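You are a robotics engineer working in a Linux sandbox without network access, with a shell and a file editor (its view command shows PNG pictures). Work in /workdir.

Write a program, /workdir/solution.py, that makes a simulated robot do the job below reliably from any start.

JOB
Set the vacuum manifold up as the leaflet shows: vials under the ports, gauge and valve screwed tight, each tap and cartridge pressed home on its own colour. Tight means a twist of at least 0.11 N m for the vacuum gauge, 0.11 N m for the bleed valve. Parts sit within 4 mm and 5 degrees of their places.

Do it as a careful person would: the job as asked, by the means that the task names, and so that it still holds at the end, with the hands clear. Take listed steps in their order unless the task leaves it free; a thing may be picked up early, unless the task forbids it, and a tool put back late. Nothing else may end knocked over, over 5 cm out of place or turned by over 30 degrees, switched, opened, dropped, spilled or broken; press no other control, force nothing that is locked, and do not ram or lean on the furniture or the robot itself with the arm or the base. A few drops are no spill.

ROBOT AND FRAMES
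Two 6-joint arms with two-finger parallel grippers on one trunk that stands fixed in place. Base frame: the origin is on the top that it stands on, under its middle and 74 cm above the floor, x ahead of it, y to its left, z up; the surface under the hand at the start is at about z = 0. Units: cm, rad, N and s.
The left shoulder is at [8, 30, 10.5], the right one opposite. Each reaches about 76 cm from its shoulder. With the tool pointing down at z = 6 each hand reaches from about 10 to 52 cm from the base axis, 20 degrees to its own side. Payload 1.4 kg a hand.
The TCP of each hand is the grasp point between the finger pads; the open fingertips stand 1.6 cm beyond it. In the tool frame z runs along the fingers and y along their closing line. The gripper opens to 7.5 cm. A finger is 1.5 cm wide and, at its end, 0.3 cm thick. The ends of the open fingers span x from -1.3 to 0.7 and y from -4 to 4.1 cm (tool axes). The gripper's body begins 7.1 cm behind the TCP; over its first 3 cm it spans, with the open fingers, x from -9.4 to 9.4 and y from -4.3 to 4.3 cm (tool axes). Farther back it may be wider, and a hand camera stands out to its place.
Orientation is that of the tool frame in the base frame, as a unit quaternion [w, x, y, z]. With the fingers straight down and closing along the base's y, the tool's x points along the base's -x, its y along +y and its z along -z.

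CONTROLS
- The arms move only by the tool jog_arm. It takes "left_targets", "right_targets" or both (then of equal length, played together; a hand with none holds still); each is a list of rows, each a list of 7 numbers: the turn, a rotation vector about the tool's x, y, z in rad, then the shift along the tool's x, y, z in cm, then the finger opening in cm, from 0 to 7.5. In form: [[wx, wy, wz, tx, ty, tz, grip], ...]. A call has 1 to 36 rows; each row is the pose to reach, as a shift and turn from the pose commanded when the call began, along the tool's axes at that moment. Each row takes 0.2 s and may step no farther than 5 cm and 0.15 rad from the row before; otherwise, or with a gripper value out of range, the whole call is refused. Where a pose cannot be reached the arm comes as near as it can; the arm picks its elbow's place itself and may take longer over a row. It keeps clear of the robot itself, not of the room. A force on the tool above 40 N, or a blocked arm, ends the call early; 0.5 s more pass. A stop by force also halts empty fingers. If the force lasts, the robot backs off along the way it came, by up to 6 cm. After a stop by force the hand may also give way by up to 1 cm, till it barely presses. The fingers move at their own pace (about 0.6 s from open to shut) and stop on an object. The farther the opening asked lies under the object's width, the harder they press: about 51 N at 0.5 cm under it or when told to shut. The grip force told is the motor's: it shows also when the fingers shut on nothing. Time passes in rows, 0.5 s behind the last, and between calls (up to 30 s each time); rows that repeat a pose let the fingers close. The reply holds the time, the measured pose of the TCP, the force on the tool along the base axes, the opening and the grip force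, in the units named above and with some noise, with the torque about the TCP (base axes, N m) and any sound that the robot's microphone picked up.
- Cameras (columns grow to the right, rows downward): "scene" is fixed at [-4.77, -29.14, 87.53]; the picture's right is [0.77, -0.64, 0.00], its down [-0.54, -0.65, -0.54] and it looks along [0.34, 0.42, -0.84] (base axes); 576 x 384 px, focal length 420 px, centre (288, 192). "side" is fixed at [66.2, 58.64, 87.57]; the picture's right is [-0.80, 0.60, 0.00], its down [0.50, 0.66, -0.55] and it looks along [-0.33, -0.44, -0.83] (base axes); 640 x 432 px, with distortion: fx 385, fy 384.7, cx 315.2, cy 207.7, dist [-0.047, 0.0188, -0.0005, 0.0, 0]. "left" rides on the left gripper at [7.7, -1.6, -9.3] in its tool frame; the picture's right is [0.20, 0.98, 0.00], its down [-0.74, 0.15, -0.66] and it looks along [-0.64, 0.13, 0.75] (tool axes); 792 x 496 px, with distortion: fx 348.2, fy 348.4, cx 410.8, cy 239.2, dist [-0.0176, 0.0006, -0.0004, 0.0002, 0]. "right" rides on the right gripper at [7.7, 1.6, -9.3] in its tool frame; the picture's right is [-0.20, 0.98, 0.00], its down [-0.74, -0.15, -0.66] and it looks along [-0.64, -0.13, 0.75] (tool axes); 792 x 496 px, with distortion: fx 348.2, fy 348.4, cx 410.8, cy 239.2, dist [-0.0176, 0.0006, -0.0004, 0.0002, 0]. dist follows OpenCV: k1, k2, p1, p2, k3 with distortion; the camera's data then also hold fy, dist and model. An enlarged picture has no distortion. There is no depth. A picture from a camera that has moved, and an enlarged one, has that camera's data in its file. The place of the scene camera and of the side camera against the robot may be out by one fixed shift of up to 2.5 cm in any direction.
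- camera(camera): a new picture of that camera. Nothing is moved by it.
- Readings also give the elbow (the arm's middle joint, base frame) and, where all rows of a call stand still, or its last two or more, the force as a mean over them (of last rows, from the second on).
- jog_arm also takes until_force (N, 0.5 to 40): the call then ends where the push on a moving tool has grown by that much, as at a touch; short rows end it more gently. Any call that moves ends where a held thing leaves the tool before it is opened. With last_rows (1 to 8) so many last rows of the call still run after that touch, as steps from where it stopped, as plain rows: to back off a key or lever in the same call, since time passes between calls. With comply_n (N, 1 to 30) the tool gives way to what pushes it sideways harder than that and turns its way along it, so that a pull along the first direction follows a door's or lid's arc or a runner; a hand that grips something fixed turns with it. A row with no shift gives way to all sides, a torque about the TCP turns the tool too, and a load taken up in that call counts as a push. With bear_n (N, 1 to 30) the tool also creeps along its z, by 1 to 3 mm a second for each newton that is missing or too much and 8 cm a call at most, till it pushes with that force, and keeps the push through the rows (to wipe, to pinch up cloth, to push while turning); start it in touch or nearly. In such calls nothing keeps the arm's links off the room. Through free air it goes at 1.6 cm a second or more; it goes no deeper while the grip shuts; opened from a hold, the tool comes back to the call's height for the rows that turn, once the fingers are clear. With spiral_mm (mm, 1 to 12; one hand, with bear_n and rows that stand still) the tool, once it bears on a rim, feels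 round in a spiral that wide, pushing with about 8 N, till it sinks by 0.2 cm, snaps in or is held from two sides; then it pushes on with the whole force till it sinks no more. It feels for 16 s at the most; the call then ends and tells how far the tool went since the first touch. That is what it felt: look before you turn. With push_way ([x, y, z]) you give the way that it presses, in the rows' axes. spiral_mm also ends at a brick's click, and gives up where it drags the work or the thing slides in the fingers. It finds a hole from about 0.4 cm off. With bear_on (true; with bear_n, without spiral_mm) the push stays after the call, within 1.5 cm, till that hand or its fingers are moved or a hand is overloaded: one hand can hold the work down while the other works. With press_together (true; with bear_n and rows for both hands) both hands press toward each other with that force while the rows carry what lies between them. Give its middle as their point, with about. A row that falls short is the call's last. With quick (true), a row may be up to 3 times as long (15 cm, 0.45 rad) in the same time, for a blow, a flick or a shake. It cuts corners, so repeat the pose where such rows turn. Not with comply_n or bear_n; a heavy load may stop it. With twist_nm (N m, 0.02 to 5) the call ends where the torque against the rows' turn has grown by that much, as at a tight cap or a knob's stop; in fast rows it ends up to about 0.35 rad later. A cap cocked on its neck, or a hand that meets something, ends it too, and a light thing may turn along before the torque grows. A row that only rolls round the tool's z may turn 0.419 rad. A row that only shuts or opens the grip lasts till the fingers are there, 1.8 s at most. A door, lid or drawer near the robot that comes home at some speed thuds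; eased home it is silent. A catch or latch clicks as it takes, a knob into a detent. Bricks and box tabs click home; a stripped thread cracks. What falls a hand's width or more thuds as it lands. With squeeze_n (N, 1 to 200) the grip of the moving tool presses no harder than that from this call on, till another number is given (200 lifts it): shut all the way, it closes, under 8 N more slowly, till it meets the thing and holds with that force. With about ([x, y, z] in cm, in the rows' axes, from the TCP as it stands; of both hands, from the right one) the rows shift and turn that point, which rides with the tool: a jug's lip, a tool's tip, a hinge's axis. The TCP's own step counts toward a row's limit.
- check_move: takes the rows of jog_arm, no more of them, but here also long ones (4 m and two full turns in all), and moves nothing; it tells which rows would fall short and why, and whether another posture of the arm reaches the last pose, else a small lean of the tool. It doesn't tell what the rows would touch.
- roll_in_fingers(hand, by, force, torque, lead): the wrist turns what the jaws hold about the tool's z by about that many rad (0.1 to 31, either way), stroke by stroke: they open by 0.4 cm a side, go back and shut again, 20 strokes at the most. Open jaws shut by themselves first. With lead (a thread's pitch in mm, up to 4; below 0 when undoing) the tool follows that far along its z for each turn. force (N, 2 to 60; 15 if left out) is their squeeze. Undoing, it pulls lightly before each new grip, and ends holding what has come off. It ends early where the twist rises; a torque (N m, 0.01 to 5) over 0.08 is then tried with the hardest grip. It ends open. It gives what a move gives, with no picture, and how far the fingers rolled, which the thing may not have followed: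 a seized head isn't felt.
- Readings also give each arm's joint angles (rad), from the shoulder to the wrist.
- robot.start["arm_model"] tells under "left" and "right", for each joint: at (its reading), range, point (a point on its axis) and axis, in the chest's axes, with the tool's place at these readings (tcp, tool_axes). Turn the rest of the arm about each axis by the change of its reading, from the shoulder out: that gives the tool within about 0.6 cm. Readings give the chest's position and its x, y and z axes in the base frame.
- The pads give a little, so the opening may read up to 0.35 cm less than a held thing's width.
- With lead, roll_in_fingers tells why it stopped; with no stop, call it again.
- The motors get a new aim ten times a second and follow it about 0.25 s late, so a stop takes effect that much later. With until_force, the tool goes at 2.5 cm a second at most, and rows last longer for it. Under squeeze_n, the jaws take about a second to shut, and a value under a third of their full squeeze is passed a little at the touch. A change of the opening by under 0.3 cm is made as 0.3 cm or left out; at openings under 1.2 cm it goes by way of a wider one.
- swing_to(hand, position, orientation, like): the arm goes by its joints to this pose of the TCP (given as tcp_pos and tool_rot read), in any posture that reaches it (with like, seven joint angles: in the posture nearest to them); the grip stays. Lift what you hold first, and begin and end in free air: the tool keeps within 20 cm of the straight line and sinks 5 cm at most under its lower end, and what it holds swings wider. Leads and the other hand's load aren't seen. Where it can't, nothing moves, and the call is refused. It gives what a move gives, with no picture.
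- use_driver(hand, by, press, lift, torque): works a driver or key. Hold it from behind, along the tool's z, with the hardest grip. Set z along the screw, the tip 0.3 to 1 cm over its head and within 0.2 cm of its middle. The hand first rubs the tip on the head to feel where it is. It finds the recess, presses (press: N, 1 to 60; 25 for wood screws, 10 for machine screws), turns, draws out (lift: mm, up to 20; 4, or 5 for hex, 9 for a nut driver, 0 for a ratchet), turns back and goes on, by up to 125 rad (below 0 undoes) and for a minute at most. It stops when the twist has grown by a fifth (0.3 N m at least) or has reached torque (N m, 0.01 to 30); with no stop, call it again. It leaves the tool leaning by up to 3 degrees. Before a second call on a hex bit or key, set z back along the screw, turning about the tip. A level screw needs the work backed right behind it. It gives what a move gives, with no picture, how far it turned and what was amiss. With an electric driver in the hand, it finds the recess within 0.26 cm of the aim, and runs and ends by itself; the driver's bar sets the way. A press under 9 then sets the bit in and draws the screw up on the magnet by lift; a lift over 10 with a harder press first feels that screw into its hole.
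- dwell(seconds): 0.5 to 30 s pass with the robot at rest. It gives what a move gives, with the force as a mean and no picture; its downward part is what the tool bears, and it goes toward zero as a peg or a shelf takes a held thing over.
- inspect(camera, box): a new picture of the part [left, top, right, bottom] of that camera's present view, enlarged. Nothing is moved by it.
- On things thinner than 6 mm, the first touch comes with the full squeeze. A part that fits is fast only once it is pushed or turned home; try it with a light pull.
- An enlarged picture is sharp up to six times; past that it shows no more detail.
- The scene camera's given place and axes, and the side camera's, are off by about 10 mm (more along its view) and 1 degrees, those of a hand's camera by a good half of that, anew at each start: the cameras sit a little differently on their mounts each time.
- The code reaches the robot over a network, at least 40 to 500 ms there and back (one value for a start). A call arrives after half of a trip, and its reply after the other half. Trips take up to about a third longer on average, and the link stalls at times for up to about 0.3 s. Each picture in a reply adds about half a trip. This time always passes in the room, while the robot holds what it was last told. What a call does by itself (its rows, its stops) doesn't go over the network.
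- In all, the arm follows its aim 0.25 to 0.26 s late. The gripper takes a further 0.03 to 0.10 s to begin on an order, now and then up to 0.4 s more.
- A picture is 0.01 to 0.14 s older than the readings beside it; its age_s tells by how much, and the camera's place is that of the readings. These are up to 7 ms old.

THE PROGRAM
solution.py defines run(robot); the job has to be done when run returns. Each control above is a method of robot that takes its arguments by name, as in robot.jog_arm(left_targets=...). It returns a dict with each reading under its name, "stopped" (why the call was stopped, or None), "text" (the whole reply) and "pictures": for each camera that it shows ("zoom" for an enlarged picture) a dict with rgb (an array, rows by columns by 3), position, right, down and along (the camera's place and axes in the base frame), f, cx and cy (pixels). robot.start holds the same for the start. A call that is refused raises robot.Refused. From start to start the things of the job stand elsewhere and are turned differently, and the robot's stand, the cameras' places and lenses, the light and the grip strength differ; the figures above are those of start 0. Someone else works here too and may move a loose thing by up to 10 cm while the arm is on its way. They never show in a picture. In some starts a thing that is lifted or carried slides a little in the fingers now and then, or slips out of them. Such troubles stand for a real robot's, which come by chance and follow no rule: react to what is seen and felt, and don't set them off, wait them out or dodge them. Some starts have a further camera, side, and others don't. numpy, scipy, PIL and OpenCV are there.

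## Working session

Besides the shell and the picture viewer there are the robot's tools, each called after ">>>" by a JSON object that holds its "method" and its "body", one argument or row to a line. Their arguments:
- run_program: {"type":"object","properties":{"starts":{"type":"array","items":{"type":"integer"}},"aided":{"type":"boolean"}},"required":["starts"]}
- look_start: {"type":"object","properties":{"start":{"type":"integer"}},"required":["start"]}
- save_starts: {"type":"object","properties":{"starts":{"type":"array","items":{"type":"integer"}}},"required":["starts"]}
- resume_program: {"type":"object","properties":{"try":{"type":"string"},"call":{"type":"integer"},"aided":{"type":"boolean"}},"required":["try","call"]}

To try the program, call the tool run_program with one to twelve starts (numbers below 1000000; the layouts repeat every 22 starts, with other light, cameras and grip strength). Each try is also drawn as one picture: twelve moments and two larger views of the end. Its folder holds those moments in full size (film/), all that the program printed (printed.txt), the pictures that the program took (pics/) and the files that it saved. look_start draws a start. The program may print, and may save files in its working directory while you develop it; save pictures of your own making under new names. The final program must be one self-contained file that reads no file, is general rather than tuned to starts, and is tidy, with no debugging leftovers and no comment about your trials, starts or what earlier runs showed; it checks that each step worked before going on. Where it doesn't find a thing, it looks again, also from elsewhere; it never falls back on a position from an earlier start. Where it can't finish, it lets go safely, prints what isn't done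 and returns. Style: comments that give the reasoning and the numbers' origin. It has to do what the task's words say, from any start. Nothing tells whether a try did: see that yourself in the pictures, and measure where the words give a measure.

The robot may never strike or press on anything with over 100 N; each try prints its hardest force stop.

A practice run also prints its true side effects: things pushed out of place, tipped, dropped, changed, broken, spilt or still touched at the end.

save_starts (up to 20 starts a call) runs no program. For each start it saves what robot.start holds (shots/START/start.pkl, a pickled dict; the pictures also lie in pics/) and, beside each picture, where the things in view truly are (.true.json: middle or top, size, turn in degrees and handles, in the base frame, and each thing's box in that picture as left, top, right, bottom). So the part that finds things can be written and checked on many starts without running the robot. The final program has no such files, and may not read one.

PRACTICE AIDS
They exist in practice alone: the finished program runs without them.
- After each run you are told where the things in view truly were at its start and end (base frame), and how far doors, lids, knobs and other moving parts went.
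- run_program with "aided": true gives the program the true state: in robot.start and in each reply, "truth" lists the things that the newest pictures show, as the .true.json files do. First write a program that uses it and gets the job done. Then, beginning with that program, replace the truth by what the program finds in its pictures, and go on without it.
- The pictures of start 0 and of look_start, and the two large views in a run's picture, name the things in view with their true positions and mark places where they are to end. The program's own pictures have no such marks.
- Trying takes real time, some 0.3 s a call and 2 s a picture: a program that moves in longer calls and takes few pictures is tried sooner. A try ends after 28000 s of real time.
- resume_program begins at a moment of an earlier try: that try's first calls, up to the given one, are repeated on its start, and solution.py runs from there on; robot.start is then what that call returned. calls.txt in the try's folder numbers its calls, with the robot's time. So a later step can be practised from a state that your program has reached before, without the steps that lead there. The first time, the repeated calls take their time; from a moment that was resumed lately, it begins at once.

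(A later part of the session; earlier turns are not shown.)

```bash
cd /workdir/src; cat l_fit.py
```

```text
from k_hands import *  #dev


# ======================================================================================
# Setting a part into its place, watched by both hands' cameras
# ======================================================================================

PRESSED = ("tap", "cartridge")
FASTENED = ("gauge", "valve", *PRESSED)
# The glass shows too faintly to aim a plate within its play of 0.16 cm. So it goes in as a lid goes into a box: one corner
# dips in, slides to the end wall, its long side is let in and slides to the long wall, and then the rest is let in.
# For each stage: how far that corner is past its place, along and across; the two slopes; its height over the rim.
DIP = np.array([[-0.7, -0.7, 0.06, 0.12, 0.7], [-0.7, -0.7, 0.06, 0.12, -0.7], [0.4, -0.7, 0.06, 0.12, -0.7],
                [0.4, -0.7, 0, 0.12, -0.7], [0.15, 0.45, 0, 0.12, -0.7], [0.15, 0.45, 0, 0, -1.1]])
CORNERS = np.array([[10.3 * s, 4.8 * t, 0] for s in (-1, 1) for t in (-1, 1)])


class Displaced(Trouble):
    """The manifold has to be found anew."""


class Place:
    """Where a part belongs: on base, at seat in that thing's frame. marks: the things that show where the seat is.
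    Heights above the seat: at depth its foot meets the mouth, and at lift it is free. Lower than inside, and no farther
    aside than play, it has found the hole."""

    def __init__(self, base, seat, inside, play, depth, lift, marks):
        self.base, self.seat, self.marks = base, seat, marks
        self.inside, self.play, self.depth, self.lift = inside, play, depth, lift

    @property
    def pose(self):
        return self.base.pose @ self.seat


class Sight:
    """A part's pose in its seat's frame, the marks that were seen, and how well each of the two cameras showed it."""

    def __init__(self, offset, marks=(), own=0.0, watcher=0.0):
        self.marks, self.found, self.sure = marks, max(own, watcher) > 0, watcher > 0.45 or own > 0.7
        self.aside, self.height = norm(offset[:2, 3]), offset[2, 3]
        self.tilt, self.turn = angle_between(offset[:3, 2], EZ), abs(yaw_of(offset))


# Three twists are unknown: of a part in the jaws, of the manifold, and of the watcher's camera against the holder's.
# x: their mean. P: their covariance. scores: of the fits that have gone into it, by thing and camera.
Belief = collections.namedtuple("Belief", "x P scores")


class Fitter(Hands):
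    def __init__(self, robot):
        super().__init__(robot)
        self.built, self.manifold_is_fresh = [self.tank], False
        self.make_places()

    def make_places(self):
        tank, rack, cover = self.tank, self.rack, self.cover
        self.places = {rack: Place(tank, shift(0, 0, TANK_FLOOR), 8.6, 0.9, TANK_TOP - TANK_FLOOR, 10.4, [tank]),
                       cover: Place(tank, shift(0, 0, TANK_TOP - COVER_UNDER), 1.1, 0.9, COVER_UNDER, 3.5, [tank, rack])}
        for vial, tap, cartridge, port in zip(self.vials, self.taps, self.cartridges, PORTS):
            self.places[vial] = Place(rack, shift(*port, VIAL_SEAT), 3.5, 0.45, RACK_TOP - VIAL_SEAT, 9.5, [rack])
            self.places[tap] = Place(cover, flat(*port, -PI / 2, PORT_TOP - 0.63), 0.42, 0.25, 0.63, 2.1, [cover])
            # A cartridge is so tight that a light touch leaves it in the tap's funnel, which is 0.23 cm wider than its tip.
            self.places[cartridge] = Place(tap, shift(0, 0, 3.58 - 0.85), 0.95, 0.19, 0.85, 2.3, [cover, tap])
        for fitting in self.fittings:       # a thread sinks in so little that its place has to tell
            self.places[fitting] = Place(cover, shift(*BOSSES[fitting.kind], BOSS_TOP - SCREWED_IN), 0.52, 0.2, 0.56, 2.1, [cover])

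    def move_manifold(self, move):
        for thing in self.built:
            thing.pose = move @ thing.pose

    def watch(self, arm, part, tools):
        """Bring the other hand to where its camera shows the part's place, while this one goes through these poses."""
        place = self.places[part]
        if part.kind in KINDS:
            P = apply(place.pose, EZ * place.depth) + np.r_[np.outer([0.25, 0.8, 1.5, 2.2], EZ), circle(0, 0, 0.1, 1.2, 4)[:, :3]]
        else:
            P = apply(self.tank.pose, rectangle(span(11.5), span(6), TANK_TOP + 0.3, 4, 2)[:, :3])
        arm.planned = list(arm.model.solve(np.array(tools))[0])
        own = unit(arm.model.camera(arm.planned[0])[:3, 3] - P.mean(0)) * [1, 1, 0]

        def merit(sides):
            # This hand's camera cannot tell how far along its view a thing lies; the watcher has to, from the side.
            across = np.abs(np.cross(sides, own)[:, 2]) / max(norm(own), 0.3)
            lowest = 0.2 if part.kind in KINDS else 0.45        # only from above does a plate show how it is turned
            return (0.35 + across) * (1 - 0.4 * sides[:, 2] ** 2) * np.clip((sides[:, 2] - lowest) / 0.1 + 1, 0, 1)

        try:
            self.post(arm.mate, P, arm.solids(arm.planned[0]) + self.world.fixed + self.world.opaque([part]), merit)
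        finally:
            arm.planned = []

    def believe(self, belief, arm, part, M, thing, picture, far=0.0, pivot=0.0):
        """Narrow a belief down by the fit of one thing to one picture, as a Kalman filter does.
        M: where the part was thought to be. pivot: start the fit as if the part had turned so far between the pads."""
        (x, P, scores), place = belief, self.places[part]
        start = M if thing is part else thing.pose
        J, to_thing = np.zeros((6, 18)), adjoint(inv(start) @ place.pose)
        J[:, :6] = np.eye(6) * (thing is part)
        J[:, 6:12], J[:, 12:] = to_thing * (thing is not part), to_thing * (picture.side != arm.side)
        expected = start @ from_twist(J @ x)
        # One picture is not to be believed beyond the shapes' own errors: 1 % in depth, 0.015 cm across.
        aim = middle_of(part, M) if thing is part else apply(place.pose, EZ * place.depth)
        ray = aim - picture.pose[:3, 3]
        noise = spread(0.7 if thing.kind in KINDS else 0.15, [0.015, 0.015, 0.008 * norm(ray)])
        S = J @ P @ J.T + covariance_in(start, frame(ray, [0.3, 0.5, 0.1], aim), noise)
        covers = part.holder is arm and thing is not part and part.kind != "vial"
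        guess = expected @ part.grip @ shift(PAD) @ turn(EY, pivot) @ shift(-PAD) @ inv(part.grip) if pivot else expected
        result = self.sought(thing, guess, picture, S, far, 0.8 if thing is part else 0.5,
                             part.shape.placed(M @ from_twist(x[:6])) * covers)
        change = to_twist(inv(expected) @ result.pose)
        surprise = change @ np.linalg.solve(S, change)
        # The farther a fit lies from what was expected, the better it has to be.
        if result.score < 0.3 + min(surprise / 80, 0.2) or result.seen <= 12:
            return belief
        gain = P @ J.T @ np.linalg.inv(S)
        P = P - gain @ (S - np.linalg.inv(np.linalg.inv(S) + result.info)) @ gain.T
        return Belief(x + gain @ change, P, {**scores, (thing, picture.side): result.score})

    def measure(self, arm, part, loose=1.0):
        """Picture the part and its place from both hands, and tell how it stands against its seat."""
        place, held = self.places[part], part.holder is arm
        seat, mouth = place.pose, apply(place.pose, EZ * place.depth)
        M = arm.tool @ inv(part.grip) if held else part.pose
        if part.kind in KINDS:
            view = np.array([mouth, middle_of(part, M), M[:3, 3]])
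            own, other = self.close_up(arm, view, 2.5), self.close_up(arm.mate, view, 3.5)
        else:
            own, other = self.eyes.take(arm), self.eyes.take(arm.mate, mouth, 13)
        M = arm.model.tool(own.q) @ inv(part.grip) if held else M
        P = np.zeros((18, 18))
        standing = spread(3 if part.kind in KINDS else 1.2, [0.1, 0.1, 0.3])
        P[:6, :6] = covariance_in(np.eye(4), part.grip, IN_JAWS * loose) if held else standing
        P[6:12, 6:12], P[12:, 12:] = spread([0.4, 0.4, 1], [0.25, 0.25, 0.15]) * loose, spread(0.4, 0.25)
        marked = Belief(np.zeros(18), P, {})
        for picture, mark in itertools.product((own, other), place.marks):
            marked = self.believe(marked, arm, part, M, mark, picture, 1.5 * (mark is place.marks[0]))

        def with_part(belief, first, second, *search):
            return self.believe(self.believe(belief, arm, part, M, part, first, *search), arm, part, M, part, second)

        def scores(belief):
            return [belief.scores.get((part, picture.side), 0) for picture in (own, other)]

        best = with_part(marked, own, other)
        # A camera that looks along a part can be taken in. Then the watcher is asked first, with a wider search.
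        P = marked.P.copy()
        P[:6, :6] *= 2.5 / loose
        for pivot, enough in ((0, 0.8), (0.15, 0.6), (-0.15, 0.6), (0.3, 0.5), (-0.3, 0.5))[:5 if held else 1]:
            if part.kind in KINDS and min(scores(best)) < enough:
                again = with_part(marked._replace(P=P), other, own, 1.0, pivot)
                best = again if sum(scores(again)) > sum(scores(best)) + 0.12 else best
        x = best.x
        self.move_manifold(seat @ from_twist(x[6:12]) @ inv(seat))
        if held:
            part.grip = trued(inv(from_twist(x[:6])) @ part.grip)
        else:
            part.pose = M @ from_twist(x[:6])
        offset = inv(place.pose) @ M @ from_twist(x[:6])
        log("   measure", "part", np.array(scores(best)), *(f"{m.kind} {np.array([best.scores.get((m, p.side), 0) for p in (own, other)])}" for m in place.marks), "grip", tw(x[:6]), "base", tw(x[6:12]), "cam", tw(x[12:]), "\n        offset", offset[:3, 3], "tilt", np.degrees(offset[:2, 2]).round(1), "yaw", round(np.degrees(yaw_of(offset)), 1))  #dev
        return Sight(offset, {thing for thing, _ in best.scores} - {part}, *scores(best))

    def aim_for(self, arm, tool):
        """The tool pose that puts the load on its seat. A round part keeps the turn that it has at the pose tool."""
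        part = arm.load
        seat = self.places[part].pose
        if part.kind in KINDS:
            seat = seat @ turn(EZ, yaw_of(inv(seat) @ tool @ inv(part.grip)))
        return seat @ part.grip

    def from_seat(self, arm):
        """Where the load's foot is in the frame of its seat, by the joints' readings."""
        return (inv(self.places[arm.load].pose) @ arm.tool @ inv(arm.load.grip))[:3, 3]

    def line_up(self, arm, tool):
        """Carry the load to just over its place. Returns the tool's pose at the seat, and the rise to the hover."""
        part, place = arm.load, self.places[arm.load]
        self.reach(arm, shift(0, 0, place.lift) @ tool)
        self.check_load(arm)
        hover = shift(0, 0, min(place.lift, place.depth + 1.4))
        self.watch(arm, part, [hover @ tool, tool])
        # It may have slid on the way. These long things would meet the tank before the cameras have told that.
        seen = part.kind not in FASTENED and self.look_at_load(arm)
        for k in range(3):
            tool = self.aim_for(arm, tool)
            if norm(arm.miss(hover @ tool, inv(part.grip)[:3, 3])) > 0.4:
                arm.move(hover @ tool, 0.6)
            sight = self.measure(arm, part)
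            self.check_load(arm)
            seen = seen or sight.found or self.look_at_load(arm)
            if sight.marks and seen and sight.aside < 0.5 and sight.tilt < 0.06 and sight.height > place.depth + 0.5:
                break
            if not sight.marks and k == 0:
                self.watch(arm, part, [hover @ tool, tool])
            elif not sight.marks and (part.kind in KINDS or not self.manifold_is_fresh):
                raise Displaced("the manifold is not where it was seen")
            elif not sight.marks:
                break
        if not seen or self.from_seat(arm)[2] < place.depth + 0.2:
            raise Trouble(f"the {part.name} cannot be held over its place")
        return tool, hover

    def dip(self, arm, corner):
        """The postures that work a plate into the tank, this corner first, and their least room to the joints' limits."""
        place, (s, t) = self.places[arm.load], np.sign(corner[:2])
        x, y, along, across, z = (np.interp(np.arange(21) / 4, np.arange(6), column) for column in DIP.T)
        M = shift(corner + np.c_[s * x, t * y, place.depth + z]) @ pose(rot(np.c_[-t * across, s * along, 0 * z])) @ shift(-corner)
        Q, reach = arm.model.solve(place.pose @ M @ arm.load.grip)
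        return np.clip(Q, Q_LOW, Q_HIGH), reach.min()

    def lower_plate(self, arm, tool):
        """Set the rack into the tank, or the cover onto it."""
        plate, place = arm.load, self.places[arm.load]
        tool, hover = self.line_up(arm, tool)
        for corner in sorted(CORNERS, key=lambda corner: -self.dip(arm, corner)[1])[:3]:
            Q = self.dip(arm, corner)[0]
            arm.move(arm.model.tool(Q[0]), 0.6)
            arm.follow(Q, False)
            self.look_at_load(arm)      # where it has landed on the rim, it has turned in the jaws
            offset = inv(place.pose) @ arm.tool @ inv(plate.grip)
            log("   dip", corner[:2], "reach", round(self.dip(arm, corner)[1], 2), "corners", apply(offset, CORNERS)[:, 2] - place.depth, "at", offset[:2, 3], round(np.degrees(yaw_of(offset)), 1), "force", arm.force)  #dev
            if apply(offset, CORNERS)[:, 2].max() < place.depth - 0.45:
                # It now bears on two walls, and so tells best where the tank stands.
                self.move_manifold(place.pose @ flat(*offset[:2, 3] - 0.1 * np.sign(corner[:2]), yaw_of(offset)) @ inv(place.pose))
                if self.sink(arm, 0):
                    return
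            arm.move(hover @ self.aim_for(arm, tool), 0.6, False)
            self.measure(arm, plate)
        self.manifold_is_fresh = False
        raise Displaced(f"the {plate.name} does not go in")

    def sink(self, arm, lowest):
        """Lower the load that has entered its place, by stages, so that it bears with little force where it catches."""
        foot, caught = inv(arm.load.grip)[:3, 3], 0
        while caught < 3:
            height = max(self.from_seat(arm)[2] - 2.5, lowest)
            aim = shift(0, 0, height - 0.2 * (height == 0)) @ self.aim_for(arm, arm.tool)
            arm.move(aim, 0.45, False)
            self.check_load(arm)
            log("   sink", round(height, 2), self.from_seat(arm), "force", arm.force)  #dev
            if self.from_seat(arm)[2] > height + 0.6:
                caught += 1
                above = shift(0, 0, self.from_seat(arm)[2] + 0.6) @ self.aim_for(arm, arm.tool)
                arm.move(above, 0.45, False)
                arm.settle(above, foot, 0.08, 3, 0.15, False)
            elif height == lowest:
                return True
        return False

    def set_in(self, arm, tool, confirm=lambda arm: True):
        """Lower the load's foot into its hole. confirm: a last test of whether it is there.

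        A descent ends about 0.12 cm off and the holes take a part from about 0.2 cm off, so now and then it lands
        on the rim. That does no harm: the cameras tell where it has landed, and it is lifted and lowered again."""
        part, place = arm.load, self.places[arm.load]
        pops, drift, hindered = len(self.sounds.pops), np.zeros(3), 0
        tool, hover = self.line_up(arm, tool)
        for k in range(8):
            tool, foot = self.aim_for(arm, tool), inv(part.grip)[:3, 3]
            # Should the cameras be wrong alike each time, later tries feel round the aim.
            aim = shift(0.2 * (k > 2) * np.array([np.cos(2.4 * k), np.sin(2.4 * k), 0]) - drift) @ tool
            if k:
                arm.move(hover @ aim, 0.6, False)
            start = arm.settle(hover @ aim, foot, 0.08, 4, 0.15)
            if norm(start[:2]) > 0.4:       # a free arm gets nearer than that: if it fails twice, this grip will not do
                hindered += 1
                log("   hindered", start, arm.force)  #dev
                if hindered < 2:
                    continue
                part.misses += 1
                break
            arm.move(shift(0, 0, place.inside - 0.8) @ aim, 0.35, False)
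            drift += 0.4 * (arm.miss(aim, foot) - start - drift) * [1, 1, 0]
            left = self.from_seat(arm)
            log("   peck", k, "start", start, "left", left, "force", arm.force)  #dev
            self.check_load(arm)
            if part.kind == "vial" and left[2] < place.inside - 0.2:        # it cannot be so low outside its hole
                return
            sight = self.measure(arm, part, 0.5)
            if len(self.sounds.pops) > pops:
                break
            # Where the cameras cannot see the part well, only the last tries are left to chance.
            if sight.height < place.inside and sight.aside < place.play and (sight.sure or k > 3) and confirm(arm):
                return
        arm.move(shift(0, 0, place.lift) @ tool, 0.6, False)
        raise Trouble(f"the {part.name} does not go in")
```

```bash
cd /workdir; grep -n "def hidden" -A14 src/*.py | cut -c1-200; grep -n "def circle" -A4 src/*.py | cut -c1-200; grep -n "def middle_of" -A4 src/*.py | cut -c1-200; grep -n "def rack_shape" -A22 src/c_shapes.py; grep -n "def vial_shape" -A8 src/c_shapes.py; grep -n "VIAL_SEAT" src/c_shapes.py; grep -h "   down" runs/01[678]_start*/log.txt | python3 -c "
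import sys,re
import numpy as np
R=[[float(x) for x in re.findall(r'-?\d+\.?\d*(?:e-?\d+)?',l.split('down')[1])] for l in sys.stdin]
R=np.array([r for r in R if len(r)==6]); print(len(R))
for r in R[np.argsort(-R[:,5])][:22]: print(r, round(np.hypot(r[0],r[1]),2))
print(np.percentile(np.hypot(R[:,0],R[:,1]),[50,75,90,97]))"; grep -n -B12 -A6 "0.25 0.38 0.93" runs/018_start91/log.txt | cut -c1-220
```

```text
src/b_vision.py:154:def hidden(solids, P, eye, skin=0.03):
src/b_vision.py-155-    return free_sight(solids, P, eye, skin) < 1
src/b_vision.py-156-
src/b_vision.py-157-
src/b_vision.py-158-# An edge is a table with a row for each point on it: place, tangent, the way out, what lies inside.
src/b_vision.py-159-NO_EDGES = np.zeros((0, 13))
src/b_vision.py-160-
src/b_vision.py-161-
src/b_vision.py-162-def edge_rows(P, tangent, out, look):
src/b_vision.py-163-    return np.hstack([np.broadcast_to(v, (len(P), np.shape(v)[-1])) for v in (P, tangent, out, look)])
src/b_vision.py-164-
src/b_vision.py-165-
src/b_vision.py-166-def moved_edges(M, rows):
src/b_vision.py-167-    return np.hstack([apply(M, rows[:, :3]), rows[:, 3:6] @ M[:3, :3].T, rows[:, 6:9] @ M[:3, :3].T, rows[:, 9:]])
src/b_vision.py-168-
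src/b_vision.py:175:def circle(x, y, z, r, n, look=ANY):
src/b_vision.py-176-    a = (np.arange(n) + 0.5) * 2 * PI / n
src/b_vision.py-177-    out = np.c_[np.cos(a), np.sin(a), np.zeros(n)]
src/b_vision.py-178-    return edge_rows([x, y, z] + r * out, np.cross(EZ, out), out, look)
src/b_vision.py-179-
src/i_find.py:189:def middle_of(thing, M=None):
src/i_find.py-190-    return apply(thing.pose if M is None else M, EZ * (KINDS[thing.kind].middle if thing.kind in KINDS else 4))
src/i_find.py-191-
src/i_find.py-192-
src/i_find.py-193-def probes(thing):
121:def rack_shape():
122-    x, y = span(10.36), span(4.87)
123-    grip, edges = handle(span(2.02), span(0.55, 1.28), (RACK_TOP, 8.77))
124-    edges = [edges, rectangle(x, y, RACK_TOP, 26, 13), rectangle(x, y, 1.25, 12, 6, LIGHT),
125-             rectangle(x, y, RACK_FLOOR, 12, 6, LIGHT)] + [circle(*hole, RACK_TOP, 0.82, 20, DARK) for hole in PORTS]
126-    return Shape([box(x, y, (z - 0.2, z)) for z in (RACK_TOP, 1.25, RACK_FLOOR)] + [grip], edges)
127-
128-
129-TANK_HALF, TANK_TOP, TANK_WALL, TANK_FLOOR = (11.22, 5.72), 10.0, 0.7, 0.7
130-
131-
132-def tank_shape(glass=True):
133-    """The hose barb points along x and the label is on the side toward -y. These two alone tell its ends apart."""
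134-    a, b = TANK_HALF
135-    to_barb = frame(EX, EZ, [a, 2.5, 2.9])
136-    barb = [(0, 0), (0.78, 0), (0.78, 0.5), (0.4, 0.5), (0.4, 2.6), (0, 2.6)]
137-
138-    def outline(eye):
139-        # Of the glass only the outline is sure: within it all is a little darker and greener.
140-        rows, look = [], DARK + 0.3 * GLASS
141-        for k, (half, other) in enumerate(((a, b), (b, a))):
142-            for s in (-1, 1):
143-                out, along = s * np.eye(3)[k], np.eye(3)[1 - k] * (other - 1)
73:def vial_shape():
74-    """Glass, with a white band under its mouth."""
75-    dim = DARK + 0.2 * GLASS
76-    return turned([(0, 0), (0.6, 0), (0.8, 0.27), (0.8, 5.4), (0.8, 6.63), (0.8, 7.5), (0, 7.5)],
77-                  [dim, dim, dim, ANY, dim, dim], [(5.4, 0.8, -dim), (6.63, 0.8, dim)], step=0.15, faint=0.6)
78-
79-
80-def valve_shape():
81-    return turned([(0, 0), (0.42, 0), (0.42, 0.6), (0.78, 0.6), (0.78, 1.5), (1.32, 1.5), (1.32, 3.17), (0, 3.17)],
101:RACK_FLOOR, VIAL_SEAT, RACK_TOP = 0.25, 0.43, 4.6
158
[ 0.04  0.2   1.43  1.   -0.8  12.6 ] 0.2
[0.25 0.38 0.93 2.2  1.5  8.1 ] 0.45
[ 0.17  0.01  0.69 -0.3  -1.2   7.  ] 0.17
[0.04 0.09 0.09 1.5  2.4  5.5 ] 0.1
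[0.08 0.08 0.12 0.7  1.5  5.4 ] 0.11
[ 0.12 -0.08  0.21  0.1   0.2   4.8 ] 0.14
[0.06 0.05 0.25 0.   0.5  4.6 ] 0.08
[0.07 0.01 0.13 1.1  1.   4.5 ] 0.07
[-0.01  0.03  0.18  1.5   0.3   4.5 ] 0.03
[ 0.14 -0.01  0.2  -1.    0.4   4.4 ] 0.14
[ 0.04  0.06  0.24  1.2  -0.3   4.3 ] 0.07
[-0.05  0.07  0.18  0.2  -0.1   4.3 ] 0.09
[-0.19 -0.29  0.97  0.4  -0.7   4.2 ] 0.35
[0.07 0.11 0.42 0.4  0.7  4.2 ] 0.13
[-0.13 -0.05  0.89 -1.9  -0.3   4.2 ] 0.14
[-0.06  0.    0.26  0.4   0.1   4.1 ] 0.06
[ 0.03 -0.09  0.21  3.9   1.8   4.1 ] 0.09
[ 0.2  -0.11  0.78  0.2  -0.4   4.1 ] 0.23
[ 0.22  0.08  0.12 -0.2  -1.4   4.1 ] 0.23
[ 0.05  0.01  0.31  0.1  -0.2   4.  ] 0.05
[-0.02  0.05  0.28  2.9  -1.7   4.  ] 0.05
[-0.11  0.11  0.25  0.9  -0.9   4.  ] 0.16
[0.1077033  0.14396109 0.18638854 0.23649823]
93-[221 t484 c47 p68]    opening 1.48 want 1.6
94-[223 t486 c47 p69]    in hand 0.82 119 [ 0.5  -1.7  -0.2  -0.17  0.01 -0.11] opening 1.48
95-[225 t497 c48 p69] SAID left hand out of reach, approached as far as the arm can: row 18 (row 18: the arm would meet the robot's body; short by 1.3 cm and 0.035 rad)
96-[227 t501 c48 p69] SAID left hand out of reach, approached as far as the arm can: row 14 (row 14: the arm would meet the robot's body; short by 1.3 cm and 0.035 rad)
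97-[229 t503 c48 p69] SAID left hand out of reach, approached as far as the arm can: row 4 (row 4: the arm would meet the robot's body; short by 1.7 cm and 0.052 rad)
98-[231 t505 c48 p69] SAID left hand out of reach, approached as far as the arm can: row 3 (row 3: the arm would meet the robot's body; short by 1.3 cm and 0.035 rad)
99-[233 t507 c48 p69] SAID left hand out of reach, approached as far as the arm can: row 4 (row 4: the arm would meet the robot's body; short by 0.8 cm and 0.017 rad)
100-[234 t507 c48 p70]    in hand 0.88 113 [-0.3   0.4   0.1  -0.04 -0.    0.03] opening 1.48
101-[237 t510 c48 p72]    measure part [0.98 0.83] rack [0.62 0.  ] grip [ 0.4   1.   -0.2   0.11  0.03 -0.02] base [ 0.   -0.2   0.2   0.06  0.04  0.03] cam [-0.1   0.2   0.    0.09  0.66 -0.04] 
102-        offset [0.05 0.15 5.65] tilt [0.6 1. ] yaw 76.4
103-[242 t518 c48 p72]    peck 0 start [-0.02  0.15  0.15] left [0.11 0.36 3.06] force [0. 2. 3.]
104-[243 t519 c48 p72]    sink 1.3 [0.06 0.03 1.24] force [ 0.5 -1.3  2.6]
105:[244 t520 c48 p72]    down [0.25 0.38 0.93] force [2.2 1.5 8.1]
106-[249 t525 c49 p74]    measure part [0.73 0.48] rack [0.65 0.  ] grip [-1.    4.2   0.    0.08 -0.06 -0.04] base [ 0.1  -0.   -0.7  -0.01 -0.26 -0.02] cam [-0.1   0.    0.    0.14  0.42  0.06] 
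107-        offset [ 0.08  0.33 -0.02] tilt [-0.   4.4] yaw 76.7
108-[249 t525 c49 p74] SET vial 4
109-[252 t529 c49 p74] PLAN vial 5 1.8
110-[254 t533 c49 p75] take vial 5 right slant 20 width 1.6 open 3.4 askew 0 score 0.85 108 moved [0.09 0.02 0.  ] at [ 48.55 -38.15   4.11]
111-[254 t533 c49 p75]    paint None
```

```bash
cd /workdir; cat dev/build.py; cat dev/all2.sh; cat src/h_eyes.py | sed -n 60,157p
```

```text
"""build.py [dev]: join src/*.py into solution.py. dev keeps the logging and inlines its helpers."""
import sys,glob,re,ast
dev='dev' in sys.argv[1:]
HEAD=open('/workdir/src/head.txt').read()
out=[]
for f in sorted(glob.glob('/workdir/src/?_*.py')):
    L=[l for l in open(f).read().split('\n') if not (l.endswith('#dev') and (not dev or re.match(r'(from \w+ )?import ',l)))]
    out.append('\n'.join(L).strip('\n'))
text=HEAD+'\n\n\n'.join(out)+'\n'
if dev:
    h=open('/workdir/dev/harness.py').read()
    h=h[:h.index('def restore')]+h[h.index('def trace'):h.index('def records')]
    h=h.replace("sys.path[:0]=['/workdir/src','/workdir/dev']\n",'').replace('import b_vision\n','').replace('b_vision.','')
    h=h[:h.index('def getattr_')]+'Picture.__getstate__=getstate\n'+h[h.index('class P(pickle'):]
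    h=re.sub(r'\bP\(','Saver(',h).replace('def init(','def picture_init(').replace('__init__=init','__init__=picture_init')
    text+='\n'+h+'''
import types
_m=types.ModuleType('m_job'); _m.__dict__.update(globals()); sys.modules['m_job']=_m
for _c in list(globals().values()):
    if isinstance(_c,type) and _c.__module__==Thing.__module__ and _c is not Thing: _c.__module__='m_job'
Thing.__module__='m_job'
'''
names=[n.name for n in ast.parse(text).body if isinstance(n,(ast.FunctionDef,ast.ClassDef))]
print('twice:',{n for n in names if names.count(n)>1},'lines',text.count('\n'))
open('/workdir/solution.py','w').write(text)
#!/bin/bash
L="${@:-$(seq 0 21)}"
echo $L | tr ' ' '\n' | xargs -P2 -I{} sh -c 'python r2.py {} > /tmp/r2_{}.txt 2>&1'
for n in $L; do echo "== $n: $(grep -c '\] stage' /tmp/r2_$n.txt) stages; $(tail -1 /tmp/r2_$n.txt | cut -c1-150)"; grep "TROUBLE" /tmp/r2_$n.txt | cut -d']' -f2 | sort | uniq -c | sort -rn | head -4 | cut -c1-120; done

    def take(self, arm, centre=None, radius=None):
        """A picture from a hand, enlarged round a ball if one is given."""
        lens, eye = self.lenses[arm.side], arm.model.camera(arm.q)
        if centre is None:
            picture = Picture(self.robot.camera(camera=arm.side)["pictures"][arm.side])
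        else:
            local = apply(inv(eye), centre)
            half = lens.size / 2 * np.clip(radius * lens.f / max(local[2], 1) / (lens.size[1] / 2), 1 / 6, 1)
            middle = np.clip(lens.pixels(local), half, lens.size - half)
            reply = self.robot.inspect(camera=arm.side, box=np.r_[middle - half, middle + half].round().tolist())
            picture = Picture(reply["pictures"]["zoom"], self.balance.get(arm.side))
        self.balance[arm.side] = picture.balance        # an enlarged picture may show too little bench to tell
        picture.side, picture.opening = arm.side, arm.opening
        picture.q = inverse(arm.side, picture.given @ inv(MOUNTS[arm.side]))[0] + arm.q - arm.read
        picture.robot = [s for each in self.world.arms.values() for s in each.solids() if s.gap(eye[:3, 3]) > 0.5]
        return self.survey.update(picture)


# ======================================================================================
# Finding the big things with no first guess: by their pattern of holes or coloured rings
# ======================================================================================

def round_spots(mask):
    """Middle and longest diameter (px) of each elliptic blob."""
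    out = []
    for contour in cv2.findContours(mask.astype(np.uint8), cv2.RETR_LIST, cv2.CHAIN_APPROX_NONE)[0]:
        if 14 < len(contour) < 260:
            (u, v), (a, b), _ = cv2.fitEllipse(contour)
            if a > 0.3 * b and abs(cv2.contourArea(contour) / (PI / 4 * a * b) - 1) < 0.12:
                out.append((u, v, b))
    return out


def dark_spots(picture):
    grey = picture.image[..., 0]
    ground, dark = (cv2.morphologyEx(grey, cv2.MORPH_CLOSE, np.ones((k, k), np.uint8)) for k in (41, 3))
    out = []
    for level in (0.3, 0.45, 0.6):
        out += [(*s, 0) for s in round_spots(dark < level * ground) if all(norm(np.subtract(s, o[:3])[:2]) > 4 for o in out)]
    return np.reshape(out, (-1, 4))


def colour_share(image, colour):
    """From 0 to 1: how surely each pixel is of this colour, by its hue and its saturation."""
    along = image[..., 1] * colour[1] + image[..., 2] * colour[2]
    across = np.abs(image[..., 1] * colour[2] - image[..., 2] * colour[1])
    return np.clip((along - 2 * across) / (image[..., 0] + 12) / 0.3 - 0.5, 0, 1)


def ring_spots(picture):
    out = []
    for k, colour in enumerate(COLOURS.values()):
        mask = (colour_share(picture.image, colour) > 0.3).astype(np.uint8)
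        for contour in cv2.findContours(mask, cv2.RETR_EXTERNAL, cv2.CHAIN_APPROX_NONE)[0]:
            if 20 < len(contour) < 500:
                middle, size, _ = cv2.minAreaRect(contour)
                out.append((*middle, max(size), k))
    return np.reshape(out, (-1, 4))


# For each thing: how its spots are found, their places (x, y, z, label), their diameter, and how many must show.
PATTERNS = {"holders": (dark_spots, np.c_[HOLDER_HOLES[:10, :3], np.zeros(10)], 1.57, 5),
            "cover": (ring_spots, np.array([[*port, COVER_TOP, k] for k, port in enumerate(PORTS)]), 2.7, 3)}


def find_pattern(thing, picture, screens):
    """The best fit of a thing that stands on the bench to one picture, or None."""
    finder, model, diameter, needed = PATTERNS[thing.kind]
    spots = finder(picture)
    if len(spots) < needed:
        return None
    P = picture.on_level(spots[:, :2], model[0, 2])
    size = spots[:, 2] / picture.f * ((P - picture.pose[:3, 3]) @ picture.pose[:3, 2]) / diameter
    spots, P = (v[(size > 0.6) & (size < 1.5)] for v in (spots, P))
    places, wanted = P[:, 0] + 1j * P[:, 1], model[:, 0] + 1j * model[:, 1]
    guesses = {}
    for i, j in itertools.permutations(range(len(spots)), 2):
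        for a in np.flatnonzero((model[:-1, 3] == spots[i, 3]) & (model[1:, 3] == spots[j, 3])):
            scale = (places[j] - places[i]) / (wanted[a + 1] - wanted[a])
            # The holders lie across the bench; a half turn would fit most of their holes too.
            if 0.75 < abs(scale) < 1.3 and (thing.kind != "holders" or abs(np.angle(scale)) < 0.5):
                off = np.abs((places[i] + (wanted - wanted[a]) * scale)[:, None] - places) + 9 * (model[:, 3:] != spots[:, 3])
                match = tuple(np.where(off.min(1) < 1.0, off.argmin(1), -1))
                guesses[match] = shift(P[i]) @ turn(EZ, np.angle(scale)) @ shift(-model[a, :3])
    ranked = sorted(guesses, key=lambda match: match.count(-1))
    best = None
    for match in ranked[:6]:
        used, M = np.array(match) >= 0, guesses[match]
        if used.sum() < needed or match.count(-1) > ranked[0].count(-1) + 1:
            break
        x = least_squares(lambda x: np.r_[(picture.project(apply(M @ from_twist(x), model[used, :3]))
                                           - spots[np.array(match)[used], :2]).ravel(), x / [0.03, 0.03, 0.1, 1, 1, 1]],
                          np.zeros(6)).x
        result = fit(thing.shape, M @ from_twist(x), [picture], spread(3, 1), narrowing(0.8, 0.1), lambda p: screens)
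        if best is None or result.score * result.seen ** 0.3 > best.score * best.seen ** 0.3:
            best = result
    return best if best is not None and best.score > 0.5 and best.seen > 60 else None
```

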